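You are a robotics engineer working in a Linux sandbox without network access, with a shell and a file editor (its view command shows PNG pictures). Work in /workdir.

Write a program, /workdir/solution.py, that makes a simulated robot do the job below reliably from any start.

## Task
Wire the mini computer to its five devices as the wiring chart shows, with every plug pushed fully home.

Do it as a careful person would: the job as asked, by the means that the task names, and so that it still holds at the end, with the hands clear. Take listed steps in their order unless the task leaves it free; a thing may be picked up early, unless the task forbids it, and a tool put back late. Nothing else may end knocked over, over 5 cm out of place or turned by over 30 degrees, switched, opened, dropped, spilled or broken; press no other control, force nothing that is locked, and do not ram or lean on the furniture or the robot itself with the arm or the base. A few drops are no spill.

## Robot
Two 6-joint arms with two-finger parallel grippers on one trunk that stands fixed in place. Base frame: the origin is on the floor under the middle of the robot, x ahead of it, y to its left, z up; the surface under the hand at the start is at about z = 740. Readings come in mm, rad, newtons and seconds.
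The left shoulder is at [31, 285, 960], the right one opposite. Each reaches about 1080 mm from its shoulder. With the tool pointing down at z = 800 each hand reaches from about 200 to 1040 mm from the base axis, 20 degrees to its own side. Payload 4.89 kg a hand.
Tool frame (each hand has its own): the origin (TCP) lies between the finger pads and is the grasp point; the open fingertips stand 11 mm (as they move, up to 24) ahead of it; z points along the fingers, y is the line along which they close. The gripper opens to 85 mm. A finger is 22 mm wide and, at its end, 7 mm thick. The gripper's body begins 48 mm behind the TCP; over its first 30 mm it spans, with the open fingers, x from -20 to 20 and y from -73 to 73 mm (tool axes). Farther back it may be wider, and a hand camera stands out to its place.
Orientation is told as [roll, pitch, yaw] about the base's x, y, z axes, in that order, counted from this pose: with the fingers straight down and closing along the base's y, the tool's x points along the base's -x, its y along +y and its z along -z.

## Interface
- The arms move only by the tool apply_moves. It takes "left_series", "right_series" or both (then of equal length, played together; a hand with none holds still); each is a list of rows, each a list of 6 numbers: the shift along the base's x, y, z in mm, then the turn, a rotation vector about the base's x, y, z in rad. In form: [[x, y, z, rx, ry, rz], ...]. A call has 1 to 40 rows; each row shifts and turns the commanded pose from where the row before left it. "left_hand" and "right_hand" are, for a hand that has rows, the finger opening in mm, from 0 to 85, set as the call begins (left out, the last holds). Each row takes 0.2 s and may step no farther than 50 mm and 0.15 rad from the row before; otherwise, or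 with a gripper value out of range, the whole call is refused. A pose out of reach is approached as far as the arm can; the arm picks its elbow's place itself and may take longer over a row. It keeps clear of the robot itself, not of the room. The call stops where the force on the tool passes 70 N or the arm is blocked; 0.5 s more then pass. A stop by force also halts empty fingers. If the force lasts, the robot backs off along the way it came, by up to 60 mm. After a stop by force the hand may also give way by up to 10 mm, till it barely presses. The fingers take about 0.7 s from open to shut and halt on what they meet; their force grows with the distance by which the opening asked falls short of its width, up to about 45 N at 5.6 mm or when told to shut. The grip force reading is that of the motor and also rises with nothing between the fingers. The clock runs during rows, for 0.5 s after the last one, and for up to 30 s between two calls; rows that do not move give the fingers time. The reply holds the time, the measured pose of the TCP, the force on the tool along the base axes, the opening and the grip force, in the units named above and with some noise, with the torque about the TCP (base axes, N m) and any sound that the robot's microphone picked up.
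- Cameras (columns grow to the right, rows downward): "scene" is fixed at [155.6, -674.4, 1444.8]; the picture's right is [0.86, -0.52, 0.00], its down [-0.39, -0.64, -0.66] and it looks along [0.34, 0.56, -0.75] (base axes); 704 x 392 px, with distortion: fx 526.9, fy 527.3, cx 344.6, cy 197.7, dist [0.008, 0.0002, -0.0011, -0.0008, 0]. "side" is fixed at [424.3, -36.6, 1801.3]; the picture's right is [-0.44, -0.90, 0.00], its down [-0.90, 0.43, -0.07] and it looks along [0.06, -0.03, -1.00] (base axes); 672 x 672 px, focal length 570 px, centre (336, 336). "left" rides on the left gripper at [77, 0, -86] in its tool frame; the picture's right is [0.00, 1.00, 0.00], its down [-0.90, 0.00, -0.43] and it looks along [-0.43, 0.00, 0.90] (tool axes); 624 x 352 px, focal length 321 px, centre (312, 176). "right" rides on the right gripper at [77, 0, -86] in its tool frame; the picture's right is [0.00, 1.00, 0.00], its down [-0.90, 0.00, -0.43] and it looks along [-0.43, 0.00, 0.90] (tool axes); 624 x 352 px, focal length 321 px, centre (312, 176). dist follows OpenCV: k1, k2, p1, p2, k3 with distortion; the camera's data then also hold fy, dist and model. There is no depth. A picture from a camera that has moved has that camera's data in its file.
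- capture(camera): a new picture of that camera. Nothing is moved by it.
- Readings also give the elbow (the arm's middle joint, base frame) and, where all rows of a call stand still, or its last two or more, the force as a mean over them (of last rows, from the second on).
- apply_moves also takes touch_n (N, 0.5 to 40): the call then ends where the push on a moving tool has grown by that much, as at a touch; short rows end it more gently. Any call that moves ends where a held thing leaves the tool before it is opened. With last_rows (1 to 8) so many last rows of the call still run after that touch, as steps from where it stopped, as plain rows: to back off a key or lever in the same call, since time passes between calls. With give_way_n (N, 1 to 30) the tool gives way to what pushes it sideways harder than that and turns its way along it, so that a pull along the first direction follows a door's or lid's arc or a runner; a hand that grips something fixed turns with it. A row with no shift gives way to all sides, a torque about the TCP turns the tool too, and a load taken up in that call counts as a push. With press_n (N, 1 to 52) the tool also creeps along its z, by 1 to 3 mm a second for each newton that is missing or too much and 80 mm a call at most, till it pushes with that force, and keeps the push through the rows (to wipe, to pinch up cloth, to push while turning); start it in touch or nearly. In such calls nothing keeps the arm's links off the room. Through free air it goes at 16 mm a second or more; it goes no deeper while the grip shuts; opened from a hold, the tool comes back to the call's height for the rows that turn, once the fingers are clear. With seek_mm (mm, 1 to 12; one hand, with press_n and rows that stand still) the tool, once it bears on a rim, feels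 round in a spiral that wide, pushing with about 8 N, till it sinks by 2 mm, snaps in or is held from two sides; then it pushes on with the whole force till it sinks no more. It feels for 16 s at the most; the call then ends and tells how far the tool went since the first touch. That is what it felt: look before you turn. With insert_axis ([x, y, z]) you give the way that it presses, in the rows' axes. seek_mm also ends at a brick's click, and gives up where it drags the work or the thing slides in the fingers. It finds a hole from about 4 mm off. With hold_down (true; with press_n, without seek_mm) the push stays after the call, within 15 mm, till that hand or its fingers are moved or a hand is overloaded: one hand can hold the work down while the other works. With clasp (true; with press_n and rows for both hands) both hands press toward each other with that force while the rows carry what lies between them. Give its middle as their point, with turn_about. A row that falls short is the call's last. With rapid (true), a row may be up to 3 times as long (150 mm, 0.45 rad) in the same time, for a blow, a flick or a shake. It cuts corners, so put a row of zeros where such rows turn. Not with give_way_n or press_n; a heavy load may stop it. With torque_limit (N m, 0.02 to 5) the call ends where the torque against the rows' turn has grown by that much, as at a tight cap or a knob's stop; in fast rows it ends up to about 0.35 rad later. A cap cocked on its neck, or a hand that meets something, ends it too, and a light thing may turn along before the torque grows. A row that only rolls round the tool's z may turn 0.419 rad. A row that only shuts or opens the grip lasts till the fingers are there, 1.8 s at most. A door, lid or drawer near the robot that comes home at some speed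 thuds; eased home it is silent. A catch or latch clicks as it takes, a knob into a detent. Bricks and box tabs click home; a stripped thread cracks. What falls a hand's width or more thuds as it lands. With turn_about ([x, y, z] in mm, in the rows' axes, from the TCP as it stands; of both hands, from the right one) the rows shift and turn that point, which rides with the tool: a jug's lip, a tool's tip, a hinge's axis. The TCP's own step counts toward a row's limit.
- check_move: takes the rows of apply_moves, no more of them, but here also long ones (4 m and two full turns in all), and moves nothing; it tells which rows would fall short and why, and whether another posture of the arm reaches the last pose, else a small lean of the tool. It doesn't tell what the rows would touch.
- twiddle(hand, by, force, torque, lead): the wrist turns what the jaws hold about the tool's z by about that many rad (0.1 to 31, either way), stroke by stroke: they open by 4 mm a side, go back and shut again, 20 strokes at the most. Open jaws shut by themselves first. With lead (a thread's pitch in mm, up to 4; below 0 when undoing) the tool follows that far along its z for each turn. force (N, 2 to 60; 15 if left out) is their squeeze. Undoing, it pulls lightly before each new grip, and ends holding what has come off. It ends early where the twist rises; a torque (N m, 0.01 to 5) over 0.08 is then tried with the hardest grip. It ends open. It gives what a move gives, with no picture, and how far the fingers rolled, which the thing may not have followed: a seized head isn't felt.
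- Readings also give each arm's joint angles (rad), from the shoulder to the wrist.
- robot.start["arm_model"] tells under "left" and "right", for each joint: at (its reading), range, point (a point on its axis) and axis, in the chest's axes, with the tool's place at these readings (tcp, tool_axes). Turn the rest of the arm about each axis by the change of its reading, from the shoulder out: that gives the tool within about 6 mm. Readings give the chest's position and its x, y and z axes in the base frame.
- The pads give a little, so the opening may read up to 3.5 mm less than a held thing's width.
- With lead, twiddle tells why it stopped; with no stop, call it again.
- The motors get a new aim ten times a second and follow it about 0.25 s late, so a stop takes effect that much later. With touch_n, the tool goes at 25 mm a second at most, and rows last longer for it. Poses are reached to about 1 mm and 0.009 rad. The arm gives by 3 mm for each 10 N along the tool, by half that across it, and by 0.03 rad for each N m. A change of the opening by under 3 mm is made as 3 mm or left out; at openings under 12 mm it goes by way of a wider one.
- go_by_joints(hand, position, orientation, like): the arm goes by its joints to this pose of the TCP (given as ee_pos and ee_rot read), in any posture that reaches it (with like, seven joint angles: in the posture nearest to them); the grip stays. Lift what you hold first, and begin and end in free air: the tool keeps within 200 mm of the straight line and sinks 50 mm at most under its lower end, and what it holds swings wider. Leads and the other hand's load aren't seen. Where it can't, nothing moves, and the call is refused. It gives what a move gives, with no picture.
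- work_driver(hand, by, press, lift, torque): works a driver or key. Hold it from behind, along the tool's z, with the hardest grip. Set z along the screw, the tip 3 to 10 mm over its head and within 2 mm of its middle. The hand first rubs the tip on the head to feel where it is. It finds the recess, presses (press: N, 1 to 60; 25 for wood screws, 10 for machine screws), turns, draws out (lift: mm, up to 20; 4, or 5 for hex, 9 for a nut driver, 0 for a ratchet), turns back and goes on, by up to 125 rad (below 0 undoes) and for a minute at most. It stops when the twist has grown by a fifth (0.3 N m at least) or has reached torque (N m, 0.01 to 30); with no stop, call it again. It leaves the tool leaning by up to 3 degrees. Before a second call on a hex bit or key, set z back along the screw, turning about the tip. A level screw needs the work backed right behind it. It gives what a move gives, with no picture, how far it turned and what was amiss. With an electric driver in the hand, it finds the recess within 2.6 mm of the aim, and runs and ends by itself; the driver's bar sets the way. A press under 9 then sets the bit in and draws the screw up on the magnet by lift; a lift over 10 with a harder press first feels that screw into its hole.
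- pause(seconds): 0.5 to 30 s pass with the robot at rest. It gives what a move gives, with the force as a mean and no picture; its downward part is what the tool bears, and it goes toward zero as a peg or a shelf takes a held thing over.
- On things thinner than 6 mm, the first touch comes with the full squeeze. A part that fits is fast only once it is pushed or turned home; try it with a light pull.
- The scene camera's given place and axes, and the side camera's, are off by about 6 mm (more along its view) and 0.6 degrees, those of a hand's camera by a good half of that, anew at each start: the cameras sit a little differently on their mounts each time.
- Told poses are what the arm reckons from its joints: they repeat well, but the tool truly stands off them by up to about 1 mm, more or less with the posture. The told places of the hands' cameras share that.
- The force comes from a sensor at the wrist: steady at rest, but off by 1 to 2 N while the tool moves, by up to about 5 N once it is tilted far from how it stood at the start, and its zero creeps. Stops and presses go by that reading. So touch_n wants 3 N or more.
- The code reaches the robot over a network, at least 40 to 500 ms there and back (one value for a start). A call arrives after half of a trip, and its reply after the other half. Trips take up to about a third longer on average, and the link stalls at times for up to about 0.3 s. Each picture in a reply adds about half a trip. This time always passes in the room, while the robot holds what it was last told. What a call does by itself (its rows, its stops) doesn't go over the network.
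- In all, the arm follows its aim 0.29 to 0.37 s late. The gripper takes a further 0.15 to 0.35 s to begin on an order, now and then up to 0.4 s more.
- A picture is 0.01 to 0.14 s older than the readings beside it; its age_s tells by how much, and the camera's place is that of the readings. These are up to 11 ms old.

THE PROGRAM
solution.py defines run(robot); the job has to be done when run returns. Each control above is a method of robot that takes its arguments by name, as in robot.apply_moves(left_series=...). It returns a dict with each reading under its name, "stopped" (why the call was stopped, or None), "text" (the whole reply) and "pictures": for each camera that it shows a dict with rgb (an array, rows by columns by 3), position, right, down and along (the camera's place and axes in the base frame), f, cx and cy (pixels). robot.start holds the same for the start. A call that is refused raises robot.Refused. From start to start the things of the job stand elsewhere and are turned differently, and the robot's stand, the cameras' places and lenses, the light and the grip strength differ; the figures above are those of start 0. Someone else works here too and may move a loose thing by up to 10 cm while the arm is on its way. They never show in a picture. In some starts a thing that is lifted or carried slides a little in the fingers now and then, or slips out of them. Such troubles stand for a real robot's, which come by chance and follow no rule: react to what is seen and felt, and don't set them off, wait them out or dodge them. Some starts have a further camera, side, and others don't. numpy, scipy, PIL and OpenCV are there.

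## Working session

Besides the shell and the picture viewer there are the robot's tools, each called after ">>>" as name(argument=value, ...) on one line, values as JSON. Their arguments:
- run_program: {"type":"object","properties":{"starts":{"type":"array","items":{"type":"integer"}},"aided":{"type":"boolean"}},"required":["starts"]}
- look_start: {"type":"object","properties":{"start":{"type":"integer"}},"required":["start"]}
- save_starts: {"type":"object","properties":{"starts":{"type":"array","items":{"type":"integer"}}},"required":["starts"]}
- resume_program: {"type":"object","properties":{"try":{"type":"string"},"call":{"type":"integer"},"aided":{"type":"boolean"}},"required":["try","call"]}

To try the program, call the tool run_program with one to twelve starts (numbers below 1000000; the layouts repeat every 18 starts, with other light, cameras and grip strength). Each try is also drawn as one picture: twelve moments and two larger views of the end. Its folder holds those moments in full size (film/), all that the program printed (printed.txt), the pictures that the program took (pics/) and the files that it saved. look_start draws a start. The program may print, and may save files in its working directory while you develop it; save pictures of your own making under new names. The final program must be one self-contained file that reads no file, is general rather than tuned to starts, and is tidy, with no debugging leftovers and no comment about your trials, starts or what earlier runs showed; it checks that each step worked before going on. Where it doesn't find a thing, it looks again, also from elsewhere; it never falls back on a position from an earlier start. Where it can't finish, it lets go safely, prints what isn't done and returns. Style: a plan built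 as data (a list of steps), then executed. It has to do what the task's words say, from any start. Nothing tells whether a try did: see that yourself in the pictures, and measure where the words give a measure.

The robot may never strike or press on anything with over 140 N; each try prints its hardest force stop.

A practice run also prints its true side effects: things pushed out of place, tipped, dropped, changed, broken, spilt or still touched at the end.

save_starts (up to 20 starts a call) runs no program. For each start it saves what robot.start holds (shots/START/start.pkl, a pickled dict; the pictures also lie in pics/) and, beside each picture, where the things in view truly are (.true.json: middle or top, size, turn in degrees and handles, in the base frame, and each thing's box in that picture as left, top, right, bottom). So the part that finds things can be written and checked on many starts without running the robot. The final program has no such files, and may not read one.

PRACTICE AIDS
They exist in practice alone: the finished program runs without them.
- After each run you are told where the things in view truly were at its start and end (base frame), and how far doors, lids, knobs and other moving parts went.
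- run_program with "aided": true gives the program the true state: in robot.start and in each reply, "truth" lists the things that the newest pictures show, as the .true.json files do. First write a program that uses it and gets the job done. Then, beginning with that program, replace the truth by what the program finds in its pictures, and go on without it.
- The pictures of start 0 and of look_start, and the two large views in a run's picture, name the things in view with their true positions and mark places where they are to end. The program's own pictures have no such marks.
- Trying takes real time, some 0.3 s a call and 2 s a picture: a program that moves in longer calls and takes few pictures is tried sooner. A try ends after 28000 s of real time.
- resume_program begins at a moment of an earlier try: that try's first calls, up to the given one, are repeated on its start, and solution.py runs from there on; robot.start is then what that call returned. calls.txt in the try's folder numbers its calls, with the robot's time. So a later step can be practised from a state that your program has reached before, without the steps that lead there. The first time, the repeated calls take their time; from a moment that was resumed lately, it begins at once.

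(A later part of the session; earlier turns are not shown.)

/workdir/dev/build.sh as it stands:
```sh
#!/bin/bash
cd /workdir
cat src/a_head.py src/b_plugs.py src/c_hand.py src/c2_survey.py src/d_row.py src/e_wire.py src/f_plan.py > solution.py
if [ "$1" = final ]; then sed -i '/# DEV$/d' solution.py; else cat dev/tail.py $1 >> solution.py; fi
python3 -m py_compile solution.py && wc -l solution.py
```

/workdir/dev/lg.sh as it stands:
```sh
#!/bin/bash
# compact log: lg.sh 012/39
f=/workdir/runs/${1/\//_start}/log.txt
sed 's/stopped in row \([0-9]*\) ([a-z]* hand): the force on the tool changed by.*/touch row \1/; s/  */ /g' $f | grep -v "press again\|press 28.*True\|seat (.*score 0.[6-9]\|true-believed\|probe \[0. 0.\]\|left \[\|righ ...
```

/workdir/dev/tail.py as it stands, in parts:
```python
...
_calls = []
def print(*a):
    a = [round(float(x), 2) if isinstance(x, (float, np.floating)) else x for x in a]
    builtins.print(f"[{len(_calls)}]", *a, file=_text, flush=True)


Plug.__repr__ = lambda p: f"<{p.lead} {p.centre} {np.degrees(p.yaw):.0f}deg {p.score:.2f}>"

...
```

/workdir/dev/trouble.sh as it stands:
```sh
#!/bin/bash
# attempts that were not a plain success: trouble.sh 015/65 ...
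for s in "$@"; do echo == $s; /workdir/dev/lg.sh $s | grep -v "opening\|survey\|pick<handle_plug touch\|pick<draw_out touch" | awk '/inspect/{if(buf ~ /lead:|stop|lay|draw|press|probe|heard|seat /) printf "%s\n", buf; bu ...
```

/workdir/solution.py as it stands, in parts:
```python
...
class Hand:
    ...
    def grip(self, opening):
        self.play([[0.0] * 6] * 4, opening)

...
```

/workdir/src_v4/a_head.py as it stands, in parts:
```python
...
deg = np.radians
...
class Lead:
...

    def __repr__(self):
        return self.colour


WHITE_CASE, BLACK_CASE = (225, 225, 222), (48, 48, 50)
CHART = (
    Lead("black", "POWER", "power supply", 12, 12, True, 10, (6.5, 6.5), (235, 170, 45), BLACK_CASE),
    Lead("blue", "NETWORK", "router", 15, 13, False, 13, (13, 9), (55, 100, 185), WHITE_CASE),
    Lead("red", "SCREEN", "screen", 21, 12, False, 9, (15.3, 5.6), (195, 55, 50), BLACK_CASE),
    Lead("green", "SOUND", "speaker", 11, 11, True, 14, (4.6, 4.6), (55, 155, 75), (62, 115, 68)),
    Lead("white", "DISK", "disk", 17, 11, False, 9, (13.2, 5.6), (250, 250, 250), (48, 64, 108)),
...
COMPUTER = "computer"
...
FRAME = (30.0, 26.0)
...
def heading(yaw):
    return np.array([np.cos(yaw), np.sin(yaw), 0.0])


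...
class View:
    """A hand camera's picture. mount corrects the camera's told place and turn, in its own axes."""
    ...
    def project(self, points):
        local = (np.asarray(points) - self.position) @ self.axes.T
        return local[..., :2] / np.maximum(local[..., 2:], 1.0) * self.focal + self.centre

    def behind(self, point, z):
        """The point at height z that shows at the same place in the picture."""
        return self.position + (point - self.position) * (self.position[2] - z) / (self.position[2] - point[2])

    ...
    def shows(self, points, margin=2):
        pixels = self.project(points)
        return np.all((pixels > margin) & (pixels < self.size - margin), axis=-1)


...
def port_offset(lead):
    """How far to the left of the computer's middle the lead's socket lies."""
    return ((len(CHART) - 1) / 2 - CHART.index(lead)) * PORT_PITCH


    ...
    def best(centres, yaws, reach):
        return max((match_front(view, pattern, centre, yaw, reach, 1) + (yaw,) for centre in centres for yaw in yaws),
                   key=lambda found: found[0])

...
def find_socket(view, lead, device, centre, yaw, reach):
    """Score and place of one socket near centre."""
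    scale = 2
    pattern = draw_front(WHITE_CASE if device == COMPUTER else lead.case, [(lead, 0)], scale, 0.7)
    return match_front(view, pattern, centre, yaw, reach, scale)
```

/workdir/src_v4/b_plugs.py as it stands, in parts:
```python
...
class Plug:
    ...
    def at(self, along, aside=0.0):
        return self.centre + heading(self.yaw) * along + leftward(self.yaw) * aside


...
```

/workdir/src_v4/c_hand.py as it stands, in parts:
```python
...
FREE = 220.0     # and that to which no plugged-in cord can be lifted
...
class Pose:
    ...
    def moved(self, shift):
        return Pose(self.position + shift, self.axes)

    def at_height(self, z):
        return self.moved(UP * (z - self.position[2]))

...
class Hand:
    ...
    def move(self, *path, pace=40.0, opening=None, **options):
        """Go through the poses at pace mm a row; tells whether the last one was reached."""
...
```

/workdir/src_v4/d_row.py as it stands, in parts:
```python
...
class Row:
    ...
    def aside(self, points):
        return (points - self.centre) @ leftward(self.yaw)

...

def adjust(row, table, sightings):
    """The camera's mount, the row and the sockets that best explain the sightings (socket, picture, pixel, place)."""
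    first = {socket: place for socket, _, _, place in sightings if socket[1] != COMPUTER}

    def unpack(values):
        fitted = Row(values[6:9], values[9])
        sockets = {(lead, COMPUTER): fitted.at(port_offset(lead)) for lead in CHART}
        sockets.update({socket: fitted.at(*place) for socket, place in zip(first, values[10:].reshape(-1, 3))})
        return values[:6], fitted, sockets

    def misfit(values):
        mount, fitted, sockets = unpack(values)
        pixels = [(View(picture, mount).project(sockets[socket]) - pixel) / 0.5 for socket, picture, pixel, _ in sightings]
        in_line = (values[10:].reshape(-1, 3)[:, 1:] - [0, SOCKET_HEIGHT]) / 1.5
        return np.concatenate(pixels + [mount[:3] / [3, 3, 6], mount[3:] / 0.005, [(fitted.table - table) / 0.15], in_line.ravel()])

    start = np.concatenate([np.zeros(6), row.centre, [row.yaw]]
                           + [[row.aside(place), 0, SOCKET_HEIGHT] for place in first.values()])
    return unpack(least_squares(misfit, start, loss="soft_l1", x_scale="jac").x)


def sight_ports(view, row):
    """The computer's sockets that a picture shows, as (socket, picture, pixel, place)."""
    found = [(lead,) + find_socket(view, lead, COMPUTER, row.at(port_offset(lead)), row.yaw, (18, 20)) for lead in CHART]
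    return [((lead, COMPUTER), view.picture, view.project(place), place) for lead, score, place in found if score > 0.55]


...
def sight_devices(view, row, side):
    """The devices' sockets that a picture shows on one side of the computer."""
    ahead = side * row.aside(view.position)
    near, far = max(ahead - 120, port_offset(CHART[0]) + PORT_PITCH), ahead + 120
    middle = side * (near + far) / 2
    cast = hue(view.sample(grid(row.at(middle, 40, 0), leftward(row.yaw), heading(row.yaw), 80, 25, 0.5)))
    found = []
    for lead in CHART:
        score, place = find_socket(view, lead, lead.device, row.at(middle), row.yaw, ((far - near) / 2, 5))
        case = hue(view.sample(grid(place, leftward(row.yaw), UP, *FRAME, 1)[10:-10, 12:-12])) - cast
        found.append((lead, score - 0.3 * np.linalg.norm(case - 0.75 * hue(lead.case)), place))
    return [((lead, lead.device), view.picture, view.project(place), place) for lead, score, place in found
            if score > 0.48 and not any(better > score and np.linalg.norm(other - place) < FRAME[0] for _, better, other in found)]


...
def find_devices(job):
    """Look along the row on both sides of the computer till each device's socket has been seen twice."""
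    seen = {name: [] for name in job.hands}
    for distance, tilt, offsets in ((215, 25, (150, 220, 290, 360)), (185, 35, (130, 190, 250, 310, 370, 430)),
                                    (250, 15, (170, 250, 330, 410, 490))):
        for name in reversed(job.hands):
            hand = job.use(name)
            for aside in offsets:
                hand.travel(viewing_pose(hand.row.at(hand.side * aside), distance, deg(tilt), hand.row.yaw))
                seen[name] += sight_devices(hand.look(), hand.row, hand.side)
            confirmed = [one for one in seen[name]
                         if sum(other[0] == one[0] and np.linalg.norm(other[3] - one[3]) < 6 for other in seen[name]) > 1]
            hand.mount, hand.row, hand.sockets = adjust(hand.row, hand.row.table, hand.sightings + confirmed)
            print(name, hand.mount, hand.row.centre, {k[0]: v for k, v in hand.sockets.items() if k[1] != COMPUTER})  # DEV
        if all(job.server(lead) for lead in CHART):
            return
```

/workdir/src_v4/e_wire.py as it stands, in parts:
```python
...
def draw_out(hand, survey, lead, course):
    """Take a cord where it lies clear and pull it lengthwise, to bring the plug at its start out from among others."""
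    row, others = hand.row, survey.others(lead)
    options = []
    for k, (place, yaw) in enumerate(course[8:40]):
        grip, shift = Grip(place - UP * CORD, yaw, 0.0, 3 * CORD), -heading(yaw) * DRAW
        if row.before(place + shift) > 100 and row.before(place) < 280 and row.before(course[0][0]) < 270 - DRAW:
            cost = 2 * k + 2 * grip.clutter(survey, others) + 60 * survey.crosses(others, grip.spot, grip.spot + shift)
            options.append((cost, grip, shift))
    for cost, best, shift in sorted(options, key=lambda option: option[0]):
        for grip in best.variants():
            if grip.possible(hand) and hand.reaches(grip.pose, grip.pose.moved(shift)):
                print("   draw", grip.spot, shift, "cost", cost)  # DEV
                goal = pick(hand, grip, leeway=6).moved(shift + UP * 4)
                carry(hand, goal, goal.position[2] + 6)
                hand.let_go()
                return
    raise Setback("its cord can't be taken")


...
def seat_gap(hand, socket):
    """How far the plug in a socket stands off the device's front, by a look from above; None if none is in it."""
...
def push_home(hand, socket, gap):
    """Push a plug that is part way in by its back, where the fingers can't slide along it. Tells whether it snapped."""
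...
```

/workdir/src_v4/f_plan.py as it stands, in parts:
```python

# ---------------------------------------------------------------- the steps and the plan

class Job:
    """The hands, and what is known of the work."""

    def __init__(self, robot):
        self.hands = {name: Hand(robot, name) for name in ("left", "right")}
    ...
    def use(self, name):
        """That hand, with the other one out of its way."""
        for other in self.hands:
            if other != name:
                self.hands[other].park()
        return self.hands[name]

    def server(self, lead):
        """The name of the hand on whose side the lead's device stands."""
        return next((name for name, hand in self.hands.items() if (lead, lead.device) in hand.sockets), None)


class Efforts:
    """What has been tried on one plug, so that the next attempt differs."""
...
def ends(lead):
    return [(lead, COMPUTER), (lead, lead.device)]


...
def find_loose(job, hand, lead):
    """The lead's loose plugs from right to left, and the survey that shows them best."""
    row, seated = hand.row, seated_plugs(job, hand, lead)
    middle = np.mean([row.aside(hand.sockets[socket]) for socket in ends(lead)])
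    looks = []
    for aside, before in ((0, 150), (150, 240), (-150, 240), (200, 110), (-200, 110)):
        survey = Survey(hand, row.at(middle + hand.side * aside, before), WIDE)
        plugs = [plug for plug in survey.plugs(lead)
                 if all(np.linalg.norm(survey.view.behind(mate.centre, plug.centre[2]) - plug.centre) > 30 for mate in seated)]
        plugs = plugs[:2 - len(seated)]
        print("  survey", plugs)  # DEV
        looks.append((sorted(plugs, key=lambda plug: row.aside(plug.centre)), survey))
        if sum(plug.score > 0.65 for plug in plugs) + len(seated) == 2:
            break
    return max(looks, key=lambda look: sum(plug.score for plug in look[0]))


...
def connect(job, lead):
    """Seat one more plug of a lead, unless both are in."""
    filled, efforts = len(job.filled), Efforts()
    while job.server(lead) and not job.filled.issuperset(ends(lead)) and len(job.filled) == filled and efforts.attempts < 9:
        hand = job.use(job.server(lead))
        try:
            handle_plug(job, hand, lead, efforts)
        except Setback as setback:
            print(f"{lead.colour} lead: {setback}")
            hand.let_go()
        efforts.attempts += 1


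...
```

```bash
cd /workdir; dev/trouble.sh 017/112 017/137 017/117 017/120 017/156 | cut -c1-210; for r in 016_start101 016_start102 016_start106 017_start120 017_start138 017_start156 017_start155 017_start112 017_start114 017_start116; do echo -n "$r: "; grep "seat (black" runs/$r/log.txt | sed 's/.*black, .\(.\).*gap \([-0-9.]*\).*/\1\2/' | tr '\n' ' '; grep "press" runs/$r/log.txt | head -5 | sed 's/.*press//' | tr '\n' ';'; echo; done
```

```text
== 017/112
 [55] <black [391.5 12.1] 1deg 0.94> clutter [2, 22, 22, 22, 32, 55, 42] grip 0 short 2.56 black lead: BLOCKED
 [64] <black [391.7 12.4] 2deg 0.92> clutter [6, 24, 24, 23, 31, 55, 45] grip 0 short 2.86 black lead: BLOCKED
 [73] <black [391.9 12.8] 3deg 0.89> clutter [12, 24, 16, 18, 26, 53, 46] grip 2 turn 0.0 short 0.28 lay <black [366.4 -11.2] 1deg 1.00> lift 6
 [174] <white [523.8 -75.9] -52deg 0.79> clutter [113, 86, 20, 0, 0, 0, 0] grip 3 tilt 25.0 turn 3.0 short -0.46 lay <white [478.3 -23.6] -21deg 1.00> lift 6
 [187] <white [477.3 -31.6] -31deg 0.88> clutter [0, 6, 0, 0, 0, 2, 20] grip 0 short -0.71 seated (white, 'disk') draw [396.3 2.1 739.6] [ 0. -70. -0.] cost 32.0 short -0.2 white lead: no loose plug was in view
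 [225] <white [439.5 106.] 70deg 0.93> clutter [13, 56, 28, 10, 0, 0, 0] grip 0 short 2.49 white lead: BLOCKED
 [234] <white [437.5 105.3] 68deg 0.92> clutter [14, 56, 30, 9, 0, 0, 0] grip 4 turn -6.0 short 0.5 lay <white [422.3 40.3] 34deg 1.00> lift 6 [241] stop: lay_ready<handle_plug touch row 2
 [267] <green [ 390.5 -230.7] 12deg 0.88> clutter [69, 10, 0, 0, 0, 0, 0] grip 2 turn 0.0 short 0.3 lay <green [ 470.4 -264.6] 5deg 1.00> lift 50
 [287] <green [ 441.3 -266.3] -6deg 0.85> clutter [44, 53, 0, 0, 0, 0, 0] grip 2 turn 0.0 short 0.5 lay <green [ 374.4 -248.7] -3deg 1.00> lift 6
== 017/137
 [94] <red [409.9 -28.6] 5deg 0.64> clutter [80, 97, 70, 50, 33, 17, 5] red lead: its cord can't be taken
 [103] <red [410. -28.6] 6deg 0.64> clutter [80, 94, 69, 53, 34, 17, 8] grip 6 turn 0.0 short 2.54 red lead: BLOCKED
 [112] <red [409.8 -28.6] 6deg 0.60> clutter [87, 94, 69, 49, 30, 13, 3] grip 5 turn 0.0 short 2.84 red lead: BLOCKED
 [121] <red [409.5 -28.9] 8deg 0.59> clutter [76, 90, 57, 44, 28, 10, 0] grip 4 turn 0.0 short 2.84 lay <red [382.6 -65.4] 3deg 1.00> lift 6
 [134] <red [382.6 -66.3] 3deg 0.93> clutter [85, 49, 13, 2, 0, 0, 0] grip 3 turn 0.0 short 0.74 lay <red [366.6 -97.4] 1deg 1.00> lift 6
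 [207] <white [492.3 48.4] 16deg 0.90> clutter [69, 5, 0, 0, 0, 0, 0] grip 1 turn 0.0 short 9.54 white lead: BLOCKED
 [216] <white [492. 49.] 20deg 0.92> clutter [68, 4, 0, 0, 0, 0, 0] grip 2 turn -3.0 short -0.46 lay <white [462.7 67.7] 8deg 1.00> lift 6
 [249] <green [ 500.7 -269.1] -15deg 0.93> clutter [12, 75, 76, 43, 4, 0, 0] grip 0 short 7.93 green lead: BLOCKED
 [258] <green [ 500.7 -269.4] -15deg 0.91> clutter [6, 81, 71, 28, 0, 0, 0] grip 4 turn 0.0 short 0.74 lay <green [ 422.5 -285.4] -6deg 1.00> lift 6
 [312] <blue [436.4 263.4] -13deg 0.95> clutter [46, 10, 0, 0, 0, 0, 0] grip 2 turn 0.0 short -0.4 lay <blue [414.4 267.5] -5deg 1.00> lift 6
== 017/117
 [191] <green [ 524.3 -334.] -40deg 0.96> clutter [40, 0, 0, 0, 0, 0, 0] grip 1 turn 0.0 short 0.82 lay <green [ 473.3 -342.8] -16deg 1.00> lift 6
 [225] <blue [410.3 130.4] -19deg 0.95> clutter [28, 35, 2, 0, 0, 0, 0] grip 0 short 2.72 blue lead: BLOCKED
 [234] <blue [410.7 130.4] -18deg 0.94> clutter [29, 36, 2, 0, 0, 0, 0] grip 2 turn 0.0 short 2.63 blue lead: BLOCKED
 [243] <blue [410.6 129.3] -17deg 0.95> clutter [24, 36, 3, 0, 0, 0, 0] grip 3 turn 0.0 short -0.17 lay <blue [441.1 114.5] -7deg 1.00> lift 50 [250] stop: lay_ready<handle_plug touch row 2
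== 017/120
 [92] <red [ 393.9 -122.8] -31deg 0.96> clutter [0, 4, 0, 0, 0, 0, 0] grip 0 short 0.37 press 28 532.0 False press 40 534.4 True seated (red, 'screen')
 [133] <white [482.4 6.1] -12deg 0.86> clutter [58, 60, 0, 0, 0, 0, 0] grip 2 turn 0.0 short 0.39 lay <white [422.3 27.9] -5deg 1.00> lift 6
 [174] <white [480.6 125.3] 16deg 0.82> clutter [8, 39] grip 0 short 0.47 [179] stop: carry<insert touch row 21 lay <white [454.4 147.8] 6deg 1.00> lift 50 [184] stop: let_go<lay_ready touch row 8
 [190] <white [438. 156.2] 58deg 0.91> clutter [32, 17, 39, 41, 29, 21, 4] grip 0 short 4.27 white lead: BLOCKED
 [199] <white [438.5 155.9] 60deg 0.91> clutter [19, 17, 39, 44, 27, 19, 15] draw [390.5 73.1 739.7] [-35.5 -60.3 -0. ] cost 6.0 short -0.61
 [214] <white [396.1 99.1] 68deg 0.83> clutter [30, 17, 6, 0, 0, 0, 0] grip 0 short 6.17 white lead: BLOCKED
 [223] <white [392.5 92.3] 64deg 0.59> clutter [102, 16, 0, 0, 0, 0, 0] grip 2 turn 0.0 short -0.91 lay <white [390.3 43.9] 30deg 1.00> lift 6
== 017/156
 [132] <white [483.1 6.] -13deg 0.87> clutter [57, 54, 0, 0, 0, 0, 0] grip 2 turn 0.0 short 1.05 lay <white [423. 28.2] -5deg 1.00> lift 6
 [173] <white [481.7 123.8] 17deg 0.74> clutter [7, 59] grip 0 short 0.73 [178] stop: carry<insert touch row 21 lay <white [431.1 148.2] 7deg 1.00> lift 50 [183] stop: let_go<lay_ready touch row 8
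 [189] <white [412.4 175.9] 64deg 0.91> clutter [5, 42, 50, 42, 29, 37, 27] grip 0 short 7.03 white lead: BLOCKED
 [259] <blue [448.9 173.4] 38deg 0.91> clutter [22, 5, 0, 0, 0, 0, 0] grip 0 short 2.57 blue lead: BLOCKED
 [268] <blue [448.8 173.4] 38deg 0.91> clutter [20, 10, 0, 0, 0, 0, 0] grip 2 turn 0.0 short 0.98 lay <blue [407. 181.6] 15deg 1.00> lift 6 [275] stop: lay_ready<handle_plug touch row 2
016_start101: c-0.99 p-0.95 c-1.3 p-1.09  28 533.8 True; again 533.9; 28 534.5 True; again 534.9; 28 533.3 True;
016_start102: c-1.12 p-0.71 c-0.28 p-0.64 c0.08 p-0.69  28 535.3 True; again 537.2; 28 534.4 True; again 534.6; 28 532.9 True;
016_start106: c-0.39 p-0.02 c-0.02 p-0.0  28 535.1 True; again 535.2; again 535.5; 28 533.8 True; again 534.0;
017_start120: c-0.58 p-0.0 c0.53 p-0.16  28 535.0 True; again 535.0; 28 534.6 True; again 534.7; 28 532.0 False;
017_start138: c-0.9 p-0.77 c-0.27 p-0.92  28 535.3 True; again 535.3; 28 534.6 True; again 534.6; 28 532.7 True;
017_start156: c-0.69 p-0.28 c0.17 p-0.52  28 534.6 True; again 535.9; 28 534.7 True; again 534.8; 28 533.8 True;
017_start155: c-1.05 p-1.15 c-0.91 p-0.94  28 533.9 True; again 534.1; 28 533.9 True; again 534.0; 28 532.7 True;
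017_start112: p-0.98 c-1.2 c-1.41 p-0.36  again 534.4; 28 532.9 True; again 533.0; 28 533.3 True; again 533.3;
017_start114: c-0.33 p-0.76 c-0.47 p-0.43  28 535.6 True; again 535.7; 28 535.3 True; again 535.5; 28 532.5 True;
017_start116: p-0.73 c-0.38 c-0.46 p-0.61  28 534.5 True; again 535.2; 28 534.1 True; again 535.0; 28 532.2 True;
```

```bash
cd /workdir; cat dev/resume.py; ls dev; tail -26 runs/017_start120/log.txt | cut -c1-110; tail -5 runs/017_start120/calls.txt | cut -c1-200
```

```text
# usage: resume.py 012/48 297 [experiment.py]  -> builds solution.py that restores the job's state and goes on
import sys,pickle,glob,re,subprocess,numpy as np
run=glob.glob(f'/workdir/runs/{sys.argv[1].replace("/","_start")}')[0]; n=int(sys.argv[2])
C=pickle.load(open(run+'/calls.pkl','rb')); M=C[n-1]['mounts']
socks={};filled=set()
for l in open(run+'/log.txt'):
    m=re.match(r'\[(\d+)\]',l)
    if not m or int(m[1])>n: continue
    m=re.match(r'\[\d+\] (left|right) .*(\{.*\})',l)
    if m: socks[m[1]]={a:[float(x) for x in b.split(',')] for a,b in re.findall(r'(\w+): array\(\[(.*?)\]\)',m[2])}
    m=re.search(r"(?:seated|not home) \((\w+), '([\w ]+)'",l)
    if m: filled.add((m[1],m[2]))
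state={h:(list(map(float,M[h][0])),list(map(float,M[h][1][0])),float(M[h][1][1]),socks[h]) for h in M}
src=f'''
_STATE={state!r}
_FILLED={sorted(filled)!r}
def restore(job):
    L={{l.colour:l for l in CHART}}
    for name,(mount,centre,yaw,socks) in _STATE.items():
        h=job.hands[name]; h.mount=np.array(mount); h.row=job.row=Row(np.array(centre),yaw)
        h.sockets={{(l,COMPUTER):h.row.at(port_offset(l)) for l in CHART}}
        h.sockets.update({{(L[c],L[c].device):np.array(p) for c,p in socks.items()}})
    for c,d in _FILLED:
        job.filled.add((L[c],d)); job.home[(L[c],d)]=3.0
def experiment(job):
    for h in job.hands.values(): h.let_go()
'''
src+='PLAN=[(restore,),(lambda job: experiment(job),)]+PLAN[len(PREPARATION):]\n'
if len(sys.argv)>3: src+=open(sys.argv[3]).read()
open('/workdir/tmp/extra.py','w').write(src)
subprocess.run(['/workdir/dev/build.sh','/workdir/tmp/extra.py'])
base.py
build.sh
calls.py
cam.py
final.py
insp.py
lg.sh
mont.py
resume.py
runlib.py
show.py
tail.py
testplug.py
trouble.sh
[306]    press 28 533.0 True
[307]    press again 533.1
[312]    seat (blue, 'computer') gap -0.72 off -0.16 score 0.96
[312] seated (blue, 'computer')
[314]   survey [<blue [383.2 274.7 746. ] 55deg 0.86>]
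[316]    inspect <blue [384.  274.8 746. ] 54deg 0.91> clutter [0, 0, 0, 0, 0, 0, 0]
[317]    grip 0 tilt 15.0 turn 0.0
[319]    short -0.59
[320]    opening 15.0
[325]    probe [0. 0.] 5.91 > 10.53 False
[326]    press 28 535.0 True
[327]    press again 535.0
[332]    seat (blue, 'router') gap -1.08 off 0.0 score 0.97
[332] seated (blue, 'router')
[334]    seat (black, 'computer') gap 0.53 off 0.13 score 0.72
[336]    seat (black, 'power supply') gap -0.16 off -0.39 score 0.85
[338]    seat (blue, 'computer') gap -0.81 off 0.04 score 0.96
[340]    seat (blue, 'router') gap -1.04 off 0.11 score 0.97
[343]    seat (red, 'computer') gap -0.6 off 0.25 score 0.93
[345]    seat (red, 'screen') gap -0.54 off 1.61 score 0.96
[347]    seat (green, 'computer') gap 2.76 off -0.38 score 0.93
[349]    seat (green, 'speaker') gap 0.46 off 0.14 score 0.96
[351]    seat (white, 'computer') gap 0.18 off 0.68 score 0.94
[353]    seat (white, 'disk') gap 0.27 off 0.31 score 0.96
[354] All ten plugs are home.
[354] real 1694 sim 834.6 859.7
350 852.8 s apply_moves
351 853.0 s capture
352 855.0 s apply_moves
353 855.2 s capture
354 859.7 s apply_moves
```

```bash
cd /workdir; cat > tmp/exp.py <<'E'
def truth(hand, socket):
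    T=[t for t in _calls[-1]["reply"].get("truth",[]) if t["name"].startswith(socket[0].colour) and "plug" in t["name"]]
    if T:
        t=min(T,key=lambda t: np.linalg.norm(np.array(t["centre"])-hand.sockets[socket]))
        print("   TRUTH", t["centre"], t["yaw"], t["tilt"])
def experiment(job):
    for lead in sorted(CHART,key=job.server):
        for socket in ends(lead):
            hand=job.use(job.server(lead))
            gap=seat_gap(hand,socket); truth(hand,socket)
            push_home(hand,socket,gap)
            seat_gap(hand,socket); truth(hand,socket)
    job.done=True
E
python3 dev/resume.py 017/120 354 tmp/exp.py
```

```text
1177 solution.py
```

>>> resume_program(try="017_start120", call=354, aided=true)

```text
start 120: the program ran to its end; ended at 1221 s after 134 calls; force stops 0; side effects: none; picture: runs/018_start120/film.png
truly, at the start (base frame, mm): blue network lead middle [263.0, 188.0, 743.0]; blue network plug middle [381.0, 274.0, 746.0], turned -68.0 degrees; blue network plug middle [385.0, 184.0, 746.0], turned -64.0 degrees; black power lead middle [345.0, 163.0, 743.0]; black power plug middle [473.0, 227.0, 746.0], turned -80.0 degrees; black power plug middle [464.0, 146.0, 746.0], turned -77.0 degrees; white disk lead middle [357.0, 72.0, 743.0]; white disk plug middle [479.0, 89.0, 745.0], turned -102.0 degrees; white disk plug middle [481.0, 7.0, 745.0], turned -103.0 degrees; red screen lead middle [308.0, -22.0, 743.0]; red screen plug middle [437.0, -50.0, 746.0], turned -121.0 degrees; red screen plug middle [394.0, -122.0, 746.0], turned -121.0 degrees; green sound lead middle [336.0, -177.0, 742.0]; green sound plug middle [471.0, -182.0, 745.0], turned -110.0 degrees; green sound plug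 middle [442.0, -261.0, 745.0], turned -110.0 degrees; wiring chart middle [814.0, 40.0, 943.0], turned -90.0 degrees
truly, at the end (base frame, mm): blue network lead middle [426.0, 191.0, 756.0]; blue network plug middle [542.0, 305.0, 773.0], turned -90.0 degrees; blue network plug middle [542.0, 80.0, 774.0], turned -90.0 degrees; black power lead middle [437.0, 120.0, 765.0]; black power plug middle [540.0, 210.0, 773.0], turned -90.0 degrees; black power plug middle [541.0, 120.0, 774.0], turned -91.0 degrees; white disk lead middle [429.0, -38.0, 755.0]; white disk plug middle [540.0, -40.0, 773.0], turned -91.0 degrees; white disk plug middle [540.0, -120.0, 773.0], turned -90.0 degrees; red screen lead middle [450.0, -119.0, 757.0]; red screen plug middle [540.0, 40.0, 773.0], turned -89.0 degrees; red screen plug middle [540.0, -289.0, 773.0], turned -93.0 degrees; green sound lead middle [428.0, -121.0, 756.0]; green sound plug middle [543.0, 0.0, 774.0], turned -89.0 degrees; green sound plug middle [543.0, -210.0, 774.0], turned -90.0 degrees
0 setbacks; 0 lays; 0 probes; [134] All ten plugs are home. [134] real 430 sim 1001.4 1220.7
```

```bash
cd /workdir; sed 's/  */ /g' runs/018_start120/log.txt | cut -c1-110
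```

```text
[2] seat (black, 'computer') gap 0.24 off 0.17 score 0.72
[2] TRUTH [540.0, 120.0, 774.0] -90.0 91
[6] press 28 508.8 False
[7] press 40 510.2 False
[8] press 50 512.0 False
[13] seat (black, 'computer') gap -0.29 off 0.69 score 0.77
[13] TRUTH [541.0, 120.0, 774.0] -91.0 91
[15] seat (black, 'power supply') gap 0.01 off -0.23 score 0.86
[15] TRUTH [541.0, 210.0, 774.0] -89.0 91
[19] press 28 508.4 False
[20] press 40 511.4 False
[21] press 50 511.7 False
[26] seat (black, 'power supply') gap 0.62 off -0.34 score 0.84
[26] TRUTH [540.0, 210.0, 773.0] -90.0 94
[28] seat (blue, 'computer') gap -0.99 off 0.2 score 0.96
[28] TRUTH [542.0, 80.0, 774.0] -90.0 90
[32] press 28 507.5 False
[33] press 40 508.1 False
[34] press 50 512.1 False
[39] seat (blue, 'computer') gap -0.88 off -0.22 score 0.96
[39] TRUTH [542.0, 80.0, 774.0] -90.0 91
[41] seat (blue, 'router') gap -1.19 off -0.17 score 0.96
[41] TRUTH [542.0, 305.0, 774.0] -90.0 90
[45] press 28 507.4 False
[46] press 40 511.5 False
[47] press 50 511.8 False
[52] seat (blue, 'router') gap -1.04 off -0.06 score 0.97
[52] TRUTH [542.0, 305.0, 773.0] -90.0 92
[55] seat (red, 'computer') gap -0.61 off 0.17 score 0.93
[55] TRUTH [540.0, 40.0, 774.0] -90.0 91
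[59] press 28 510.2 False
[60] press 40 510.7 False
[61] press 50 511.2 False
[66] seat (red, 'computer') gap -0.45 off 0.08 score 0.95
[66] TRUTH [540.0, 40.0, 773.0] -90.0 93
[68] seat (red, 'screen') gap -0.61 off 2.1 score 0.96
[68] TRUTH [540.0, -289.0, 774.0] -93.0 90
[72] press 28 507.7 False
[73] press 40 509.5 False
[74] press 50 511.3 False
[77] stop: let_go<push_home stopped in row 2 (right hand): the force on the tool changed by as much as was ask
[78] stop: let_go<push_home stopped in row 2 (right hand): the force on the tool changed by as much as was ask
[81] seat (red, 'screen') gap -0.24 off 1.18 score 0.96
[81] TRUTH [540.0, -289.0, 773.0] -92.0 93
[83] seat (green, 'computer') gap 2.22 off -0.44 score 0.93
[83] TRUTH [543.0, 0.0, 774.0] -90.0 90
[87] press 28 503.3 False
[88] press 40 510.9 False
[89] press 50 511.4 False
[94] seat (green, 'computer') gap 2.6 off -0.09 score 0.94
[94] TRUTH [543.0, 0.0, 774.0] -90.0 91
[96] seat (green, 'speaker') gap 0.87 off 0.16 score 0.96
[96] TRUTH [543.0, -210.0, 774.0] -90.0 90
[100] press 28 509.1 False
[101] press 40 510.7 False
[102] press 50 511.1 False
[107] seat (green, 'speaker') gap 1.0 off 0.04 score 0.96
[107] TRUTH [543.0, -210.0, 774.0] -90.0 91
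[109] seat (white, 'computer') gap 0.36 off 0.51 score 0.94
[109] TRUTH [540.0, -40.0, 774.0] -90.0 91
[113] press 28 509.4 False
[114] press 40 510.8 False
[115] press 50 511.1 False
[120] seat (white, 'computer') gap 0.75 off 0.02 score 0.94
[120] TRUTH [540.0, -40.0, 773.0] -90.0 94
[122] seat (white, 'disk') gap -0.07 off 0.53 score 0.96
[122] TRUTH [540.0, -120.0, 774.0] -91.0 90
[126] press 28 509.5 False
[127] press 40 510.8 False
[128] press 50 511.2 False
[133] seat (white, 'disk') gap 0.15 off 0.35 score 0.95
[133] TRUTH [540.0, -120.0, 773.0] -90.0 93
[134] All ten plugs are home.
[134] real 430 sim 1001.4 1220.7
```

```bash
cd /workdir; python3 - <<'E'
import re
p='src/a_head.py'; s=open(p).read()
s=s.replace('''
    def __repr__(self):
        return self.colour
''','')
open(p,'w').write(s)
p='dev/tail.py'; s=open(p).read()
s=s.replace('Plug.__repr__ =','Lead.__repr__ = lambda l: l.colour\nPlug.__repr__ =',1)
open(p,'w').write(s)
p='src/e_wire.py'; s=open(p).read()
s=s.replace('for cost, best, shift in sorted(options','for _, best, shift in sorted(options').replace('print("   draw", grip.spot, shift, "cost", cost)','print("   draw", grip.spot, shift)')
open(p,'w').write(s)
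E
dev/build.sh final; cp solution.py tmp/before.py; awk 'length>120{print FILENAME":"FNR": "length": "$0}' src/*.py | grep -v "# DEV"
python3 - <<'E'
import ast,collections
src=open('/workdir/solution.py').read(); t=ast.parse(src)
loads=collections.Counter(n.id for n in ast.walk(t) if isinstance(n,ast.Name) and isinstance(n.ctx,ast.Load))
attrs=collections.Counter(n.attr for n in ast.walk(t) if isinstance(n,ast.Attribute) and isinstance(n.ctx,ast.Load))
for n in t.body:
    if isinstance(n,(ast.FunctionDef,ast.ClassDef)) and not loads[n.name]: print('unused',n.name)
    if isinstance(n,ast.Assign):
        for m in ast.walk(n):
            if isinstance(m,ast.Name) and isinstance(m.ctx,ast.Store) and not loads[m.id]: print('unused',m.id)
    if isinstance(n,ast.ClassDef):
        for m in n.body:
            if isinstance(m,ast.FunctionDef) and not m.name.startswith('__') and not attrs[m.name]: print('unused method',n.name,m.name)
            if isinstance(m,ast.AnnAssign) and not attrs[m.target.id]: print('unused field',n.name,m.target.id)
for f in ast.walk(t):
    if isinstance(f,ast.FunctionDef):
        L={n.id for n in ast.walk(f) if isinstance(n,ast.Name) and isinstance(n.ctx,ast.Load)}
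        S={n.id for n in ast.walk(f) if isinstance(n,ast.Name) and isinstance(n.ctx,ast.Store)}|{a.arg for a in f.args.args}
        if S-L-{'_','self'}: print(f.name,S-L-{'_','self'})
for n in ast.walk(t):
    if isinstance(n,ast.Attribute) and isinstance(n.ctx,ast.Store) and not attrs[n.attr]: print('unused attr',n.attr)
E
```

```text
1043 solution.py
src/a_head.py:75: 121:         self.size = np.array([picture["rgb"].shape[1], self.centre[1] + 0.15 * self.focal[1]])   # up to the open fingers
src/a_head.py:177: 121:     _, centre, yaw = best([below + [x, 0, 0] for x in range(120, 520, 10)], deg([-24, -16, -8, 0, 8, 16, 24]), (300, 12))
src/b_plugs.py:12: 122:     rows = int(np.clip(view.project(row.at(row.aside(view.position), 0, 0))[1], 10, view.size[1]))   # that show the table
src/c_hand.py:134: 129:             self.move(lifted, lifted.at_height(self.row.table + FREE).moved(-heading(self.row.yaw) * 25), pace=20, touch_n=limit)
src/d_row.py:40: 123:         pixels = [(View(picture, mount).project(sockets[socket]) - pixel) / 0.5 for socket, picture, pixel, _ in sightings]
src/d_row.py:42: 132:         return np.concatenate(pixels + [mount[:3] / [3, 3, 6], mount[3:] / 0.005, [(fitted.table - table) / 0.15], in_line.ravel()])
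src/d_row.py:51: 121:     found = [(lead,) + find_socket(view, lead, COMPUTER, row.at(port_offset(lead)), row.yaw, (18, 20)) for lead in CHART]
src/d_row.py:52: 121:     return [((lead, COMPUTER), view.picture, view.project(place), place) for lead, score, place in found if score > 0.55]
src/d_row.py:72: 131:             if score > 0.48 and not any(better > score and np.linalg.norm(other - place) < FRAME[0] for _, better, other in found)]
src/d_row.py:140: 122:                          if sum(other[0] == one[0] and np.linalg.norm(other[3] - one[3]) < 6 for other in seen[name]) > 1]
src/e_wire.py:14: 121:     """A way to take a lying lead: a spot on the table, the tool's heading and lean, and the width of what lies there."""
src/f_plan.py:65: 127:                  if all(np.linalg.norm(survey.view.behind(mate.centre, plug.centre[2]) - plug.centre) > 30 for mate in seated)]
src/f_plan.py:131: 124:     while job.server(lead) and not job.filled.issuperset(ends(lead)) and len(job.filled) == filled and efforts.attempts < 9:
unused _
unused run
```

```bash
cd /workdir; python3 - <<'E'
def sub(p,*pairs):
    s=open(p).read()
    for a,b in pairs:
        assert s.count(a)==1,(p,a)
        s=s.replace(a,b)
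    open(p,'w').write(s)
sub('src/a_head.py',
('''        self.size = np.array([picture["rgb"].shape[1], self.centre[1] + 0.15 * self.focal[1]])   # up to the open fingers
''','''        self.size = np.array([picture["rgb"].shape[1], self.centre[1] + 0.15 * self.focal[1]])   # up to the fingers
'''),
('''    _, centre, yaw = best([below + [x, 0, 0] for x in range(120, 520, 10)], deg([-24, -16, -8, 0, 8, 16, 24]), (300, 12))
''','''    _, centre, yaw = best([below + [x, 0, 0] for x in range(120, 520, 10)], deg(np.arange(-24, 25, 8)), (300, 12))
'''))
sub('src/b_plugs.py',
('''    rows = int(np.clip(view.project(row.at(row.aside(view.position), 0, 0))[1], 10, view.size[1]))   # that show the table
''','''    foot = view.project(row.at(row.aside(view.position), 0, 0))   # of the devices: the table ends there
    rows = int(np.clip(foot[1], 10, view.size[1]))
'''))
sub('src/c_hand.py',
('''            self.move(lifted, lifted.at_height(self.row.table + FREE).moved(-heading(self.row.yaw) * 25), pace=20, touch_n=limit)
''','''            free = lifted.at_height(self.row.table + FREE).moved(-heading(self.row.yaw) * 25)
            self.move(lifted, free, pace=20, touch_n=limit)
'''))
sub('src/d_row.py',
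('''def adjust(row, table, sightings):
    """The camera's mount, the row and the sockets that best explain the sightings (socket, picture, pixel, place)."""
    first = {socket: place for socket, _, _, place in sightings if socket[1] != COMPUTER}
''','''class Sighting:
    """A socket, as (lead, device), seen at a place in a picture."""

    def __init__(self, socket, view, place):
        self.socket, self.place = socket, place
        self.picture, self.pixel = view.picture, view.project(place)

    def agrees_with(self, other):
        return self.socket == other.socket and np.linalg.norm(self.place - other.place) < 6


def adjust(row, table, sightings):
    """The camera's mount, the row and the sockets that best explain the sightings."""
    first = {one.socket: one.place for one in sightings if one.socket[1] != COMPUTER}
'''),
('''        pixels = [(View(picture, mount).project(sockets[socket]) - pixel) / 0.5 for socket, picture, pixel, _ in sightings]
''','''        pixels = [(View(one.picture, mount).project(sockets[one.socket]) - one.pixel) / 0.5 for one in sightings]
'''),
('''        return np.concatenate(pixels + [mount[:3] / [3, 3, 6], mount[3:] / 0.005, [(fitted.table - table) / 0.15], in_line.ravel()])
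''','''        priors = [mount[:3] / [3, 3, 6], mount[3:] / 0.005, [(fitted.table - table) / 0.15], in_line.ravel()]
        return np.concatenate(pixels + priors)
'''),
('''    """The computer's sockets that a picture shows, as (socket, picture, pixel, place)."""
    found = [(lead,) + find_socket(view, lead, COMPUTER, row.at(port_offset(lead)), row.yaw, (18, 20)) for lead in CHART]
    return [((lead, COMPUTER), view.picture, view.project(place), place) for lead, score, place in found if score > 0.55]
''','''    """The computer's sockets that a picture shows."""
    found = {lead: find_socket(view, lead, COMPUTER, row.at(port_offset(lead)), row.yaw, (18, 20)) for lead in CHART}
    return [Sighting((lead, COMPUTER), view, place) for lead, (score, place) in found.items() if score > 0.55]
'''),
('''    return [((lead, lead.device), view.picture, view.project(place), place) for lead, score, place in found
            if score > 0.48 and not any(better > score and np.linalg.norm(other - place) < FRAME[0] for _, better, other in found)]
''','''    return [Sighting((lead, lead.device), view, place) for lead, score, place in found if score > 0.48
            and not any(better > score and np.linalg.norm(other - place) < FRAME[0] for _, better, other in found)]
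'''),
('''            confirmed = [one for one in seen[name]
                         if sum(other[0] == one[0] and np.linalg.norm(other[3] - one[3]) < 6 for other in seen[name]) > 1]
''','''            confirmed = [one for one in seen[name] if sum(map(one.agrees_with, seen[name])) > 1]
'''))
sub('src/e_wire.py',
('''"""A way to take a lying lead: a spot on the table, the tool's heading and lean, and the width of what lies there."""''',
 '''"""A way to take a lying lead: a spot on the table, the tool's heading and lean, and the lead's width there."""'''))
sub('src/f_plan.py',
('''        plugs = [plug for plug in survey.plugs(lead)
                 if all(np.linalg.norm(survey.view.behind(mate.centre, plug.centre[2]) - plug.centre) > 30 for mate in seated)]
''','''        taken = [survey.view.behind(mate.centre, row.table + lead.height / 2) for mate in seated]
        plugs = [plug for plug in survey.plugs(lead) if all(np.linalg.norm(spot - plug.centre) > 30 for spot in taken)]
'''),
('''    while job.server(lead) and not job.filled.issuperset(ends(lead)) and len(job.filled) == filled and efforts.attempts < 9:
''','''    if not job.server(lead) or job.filled.issuperset(ends(lead)):
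        return
    while len(job.filled) == filled and efforts.attempts < ATTEMPTS:
'''),
('''    filled, efforts = len(job.filled), Efforts()
    if not job.server(lead) or job.filled.issuperset(ends(lead)):
        return
''','''    if not job.server(lead) or job.filled.issuperset(ends(lead)):
        return
    filled, efforts = len(job.filled), Efforts()
'''),
('''# ---------------------------------------------------------------- the steps and the plan

''','''# ---------------------------------------------------------------- the steps and the plan

ATTEMPTS = 9   # on one plug, before the plan goes on to the next


'''))
E
dev/build.sh final; awk 'length>120{print FNR": "length}' solution.py; diff tmp/before.py solution.py | grep -c '^[<>]'; grep -n -i "dev\b\|start [0-9]\|trial\|truth\|open(" solution.py; grep -n "print" solution.py
```

```text
1061 solution.py
56
31:    frame: tuple      # colour of the frame printed round both sockets
1015:            print(f"{lead.colour} lead: {setback}")
1042:            print(f"{action.__name__}: {trouble}")
1058:        print(f"Stopped: {trouble}")
1061:    print("Not done: " + ", ".join(missing) if missing else "All ten plugs are home.")
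```

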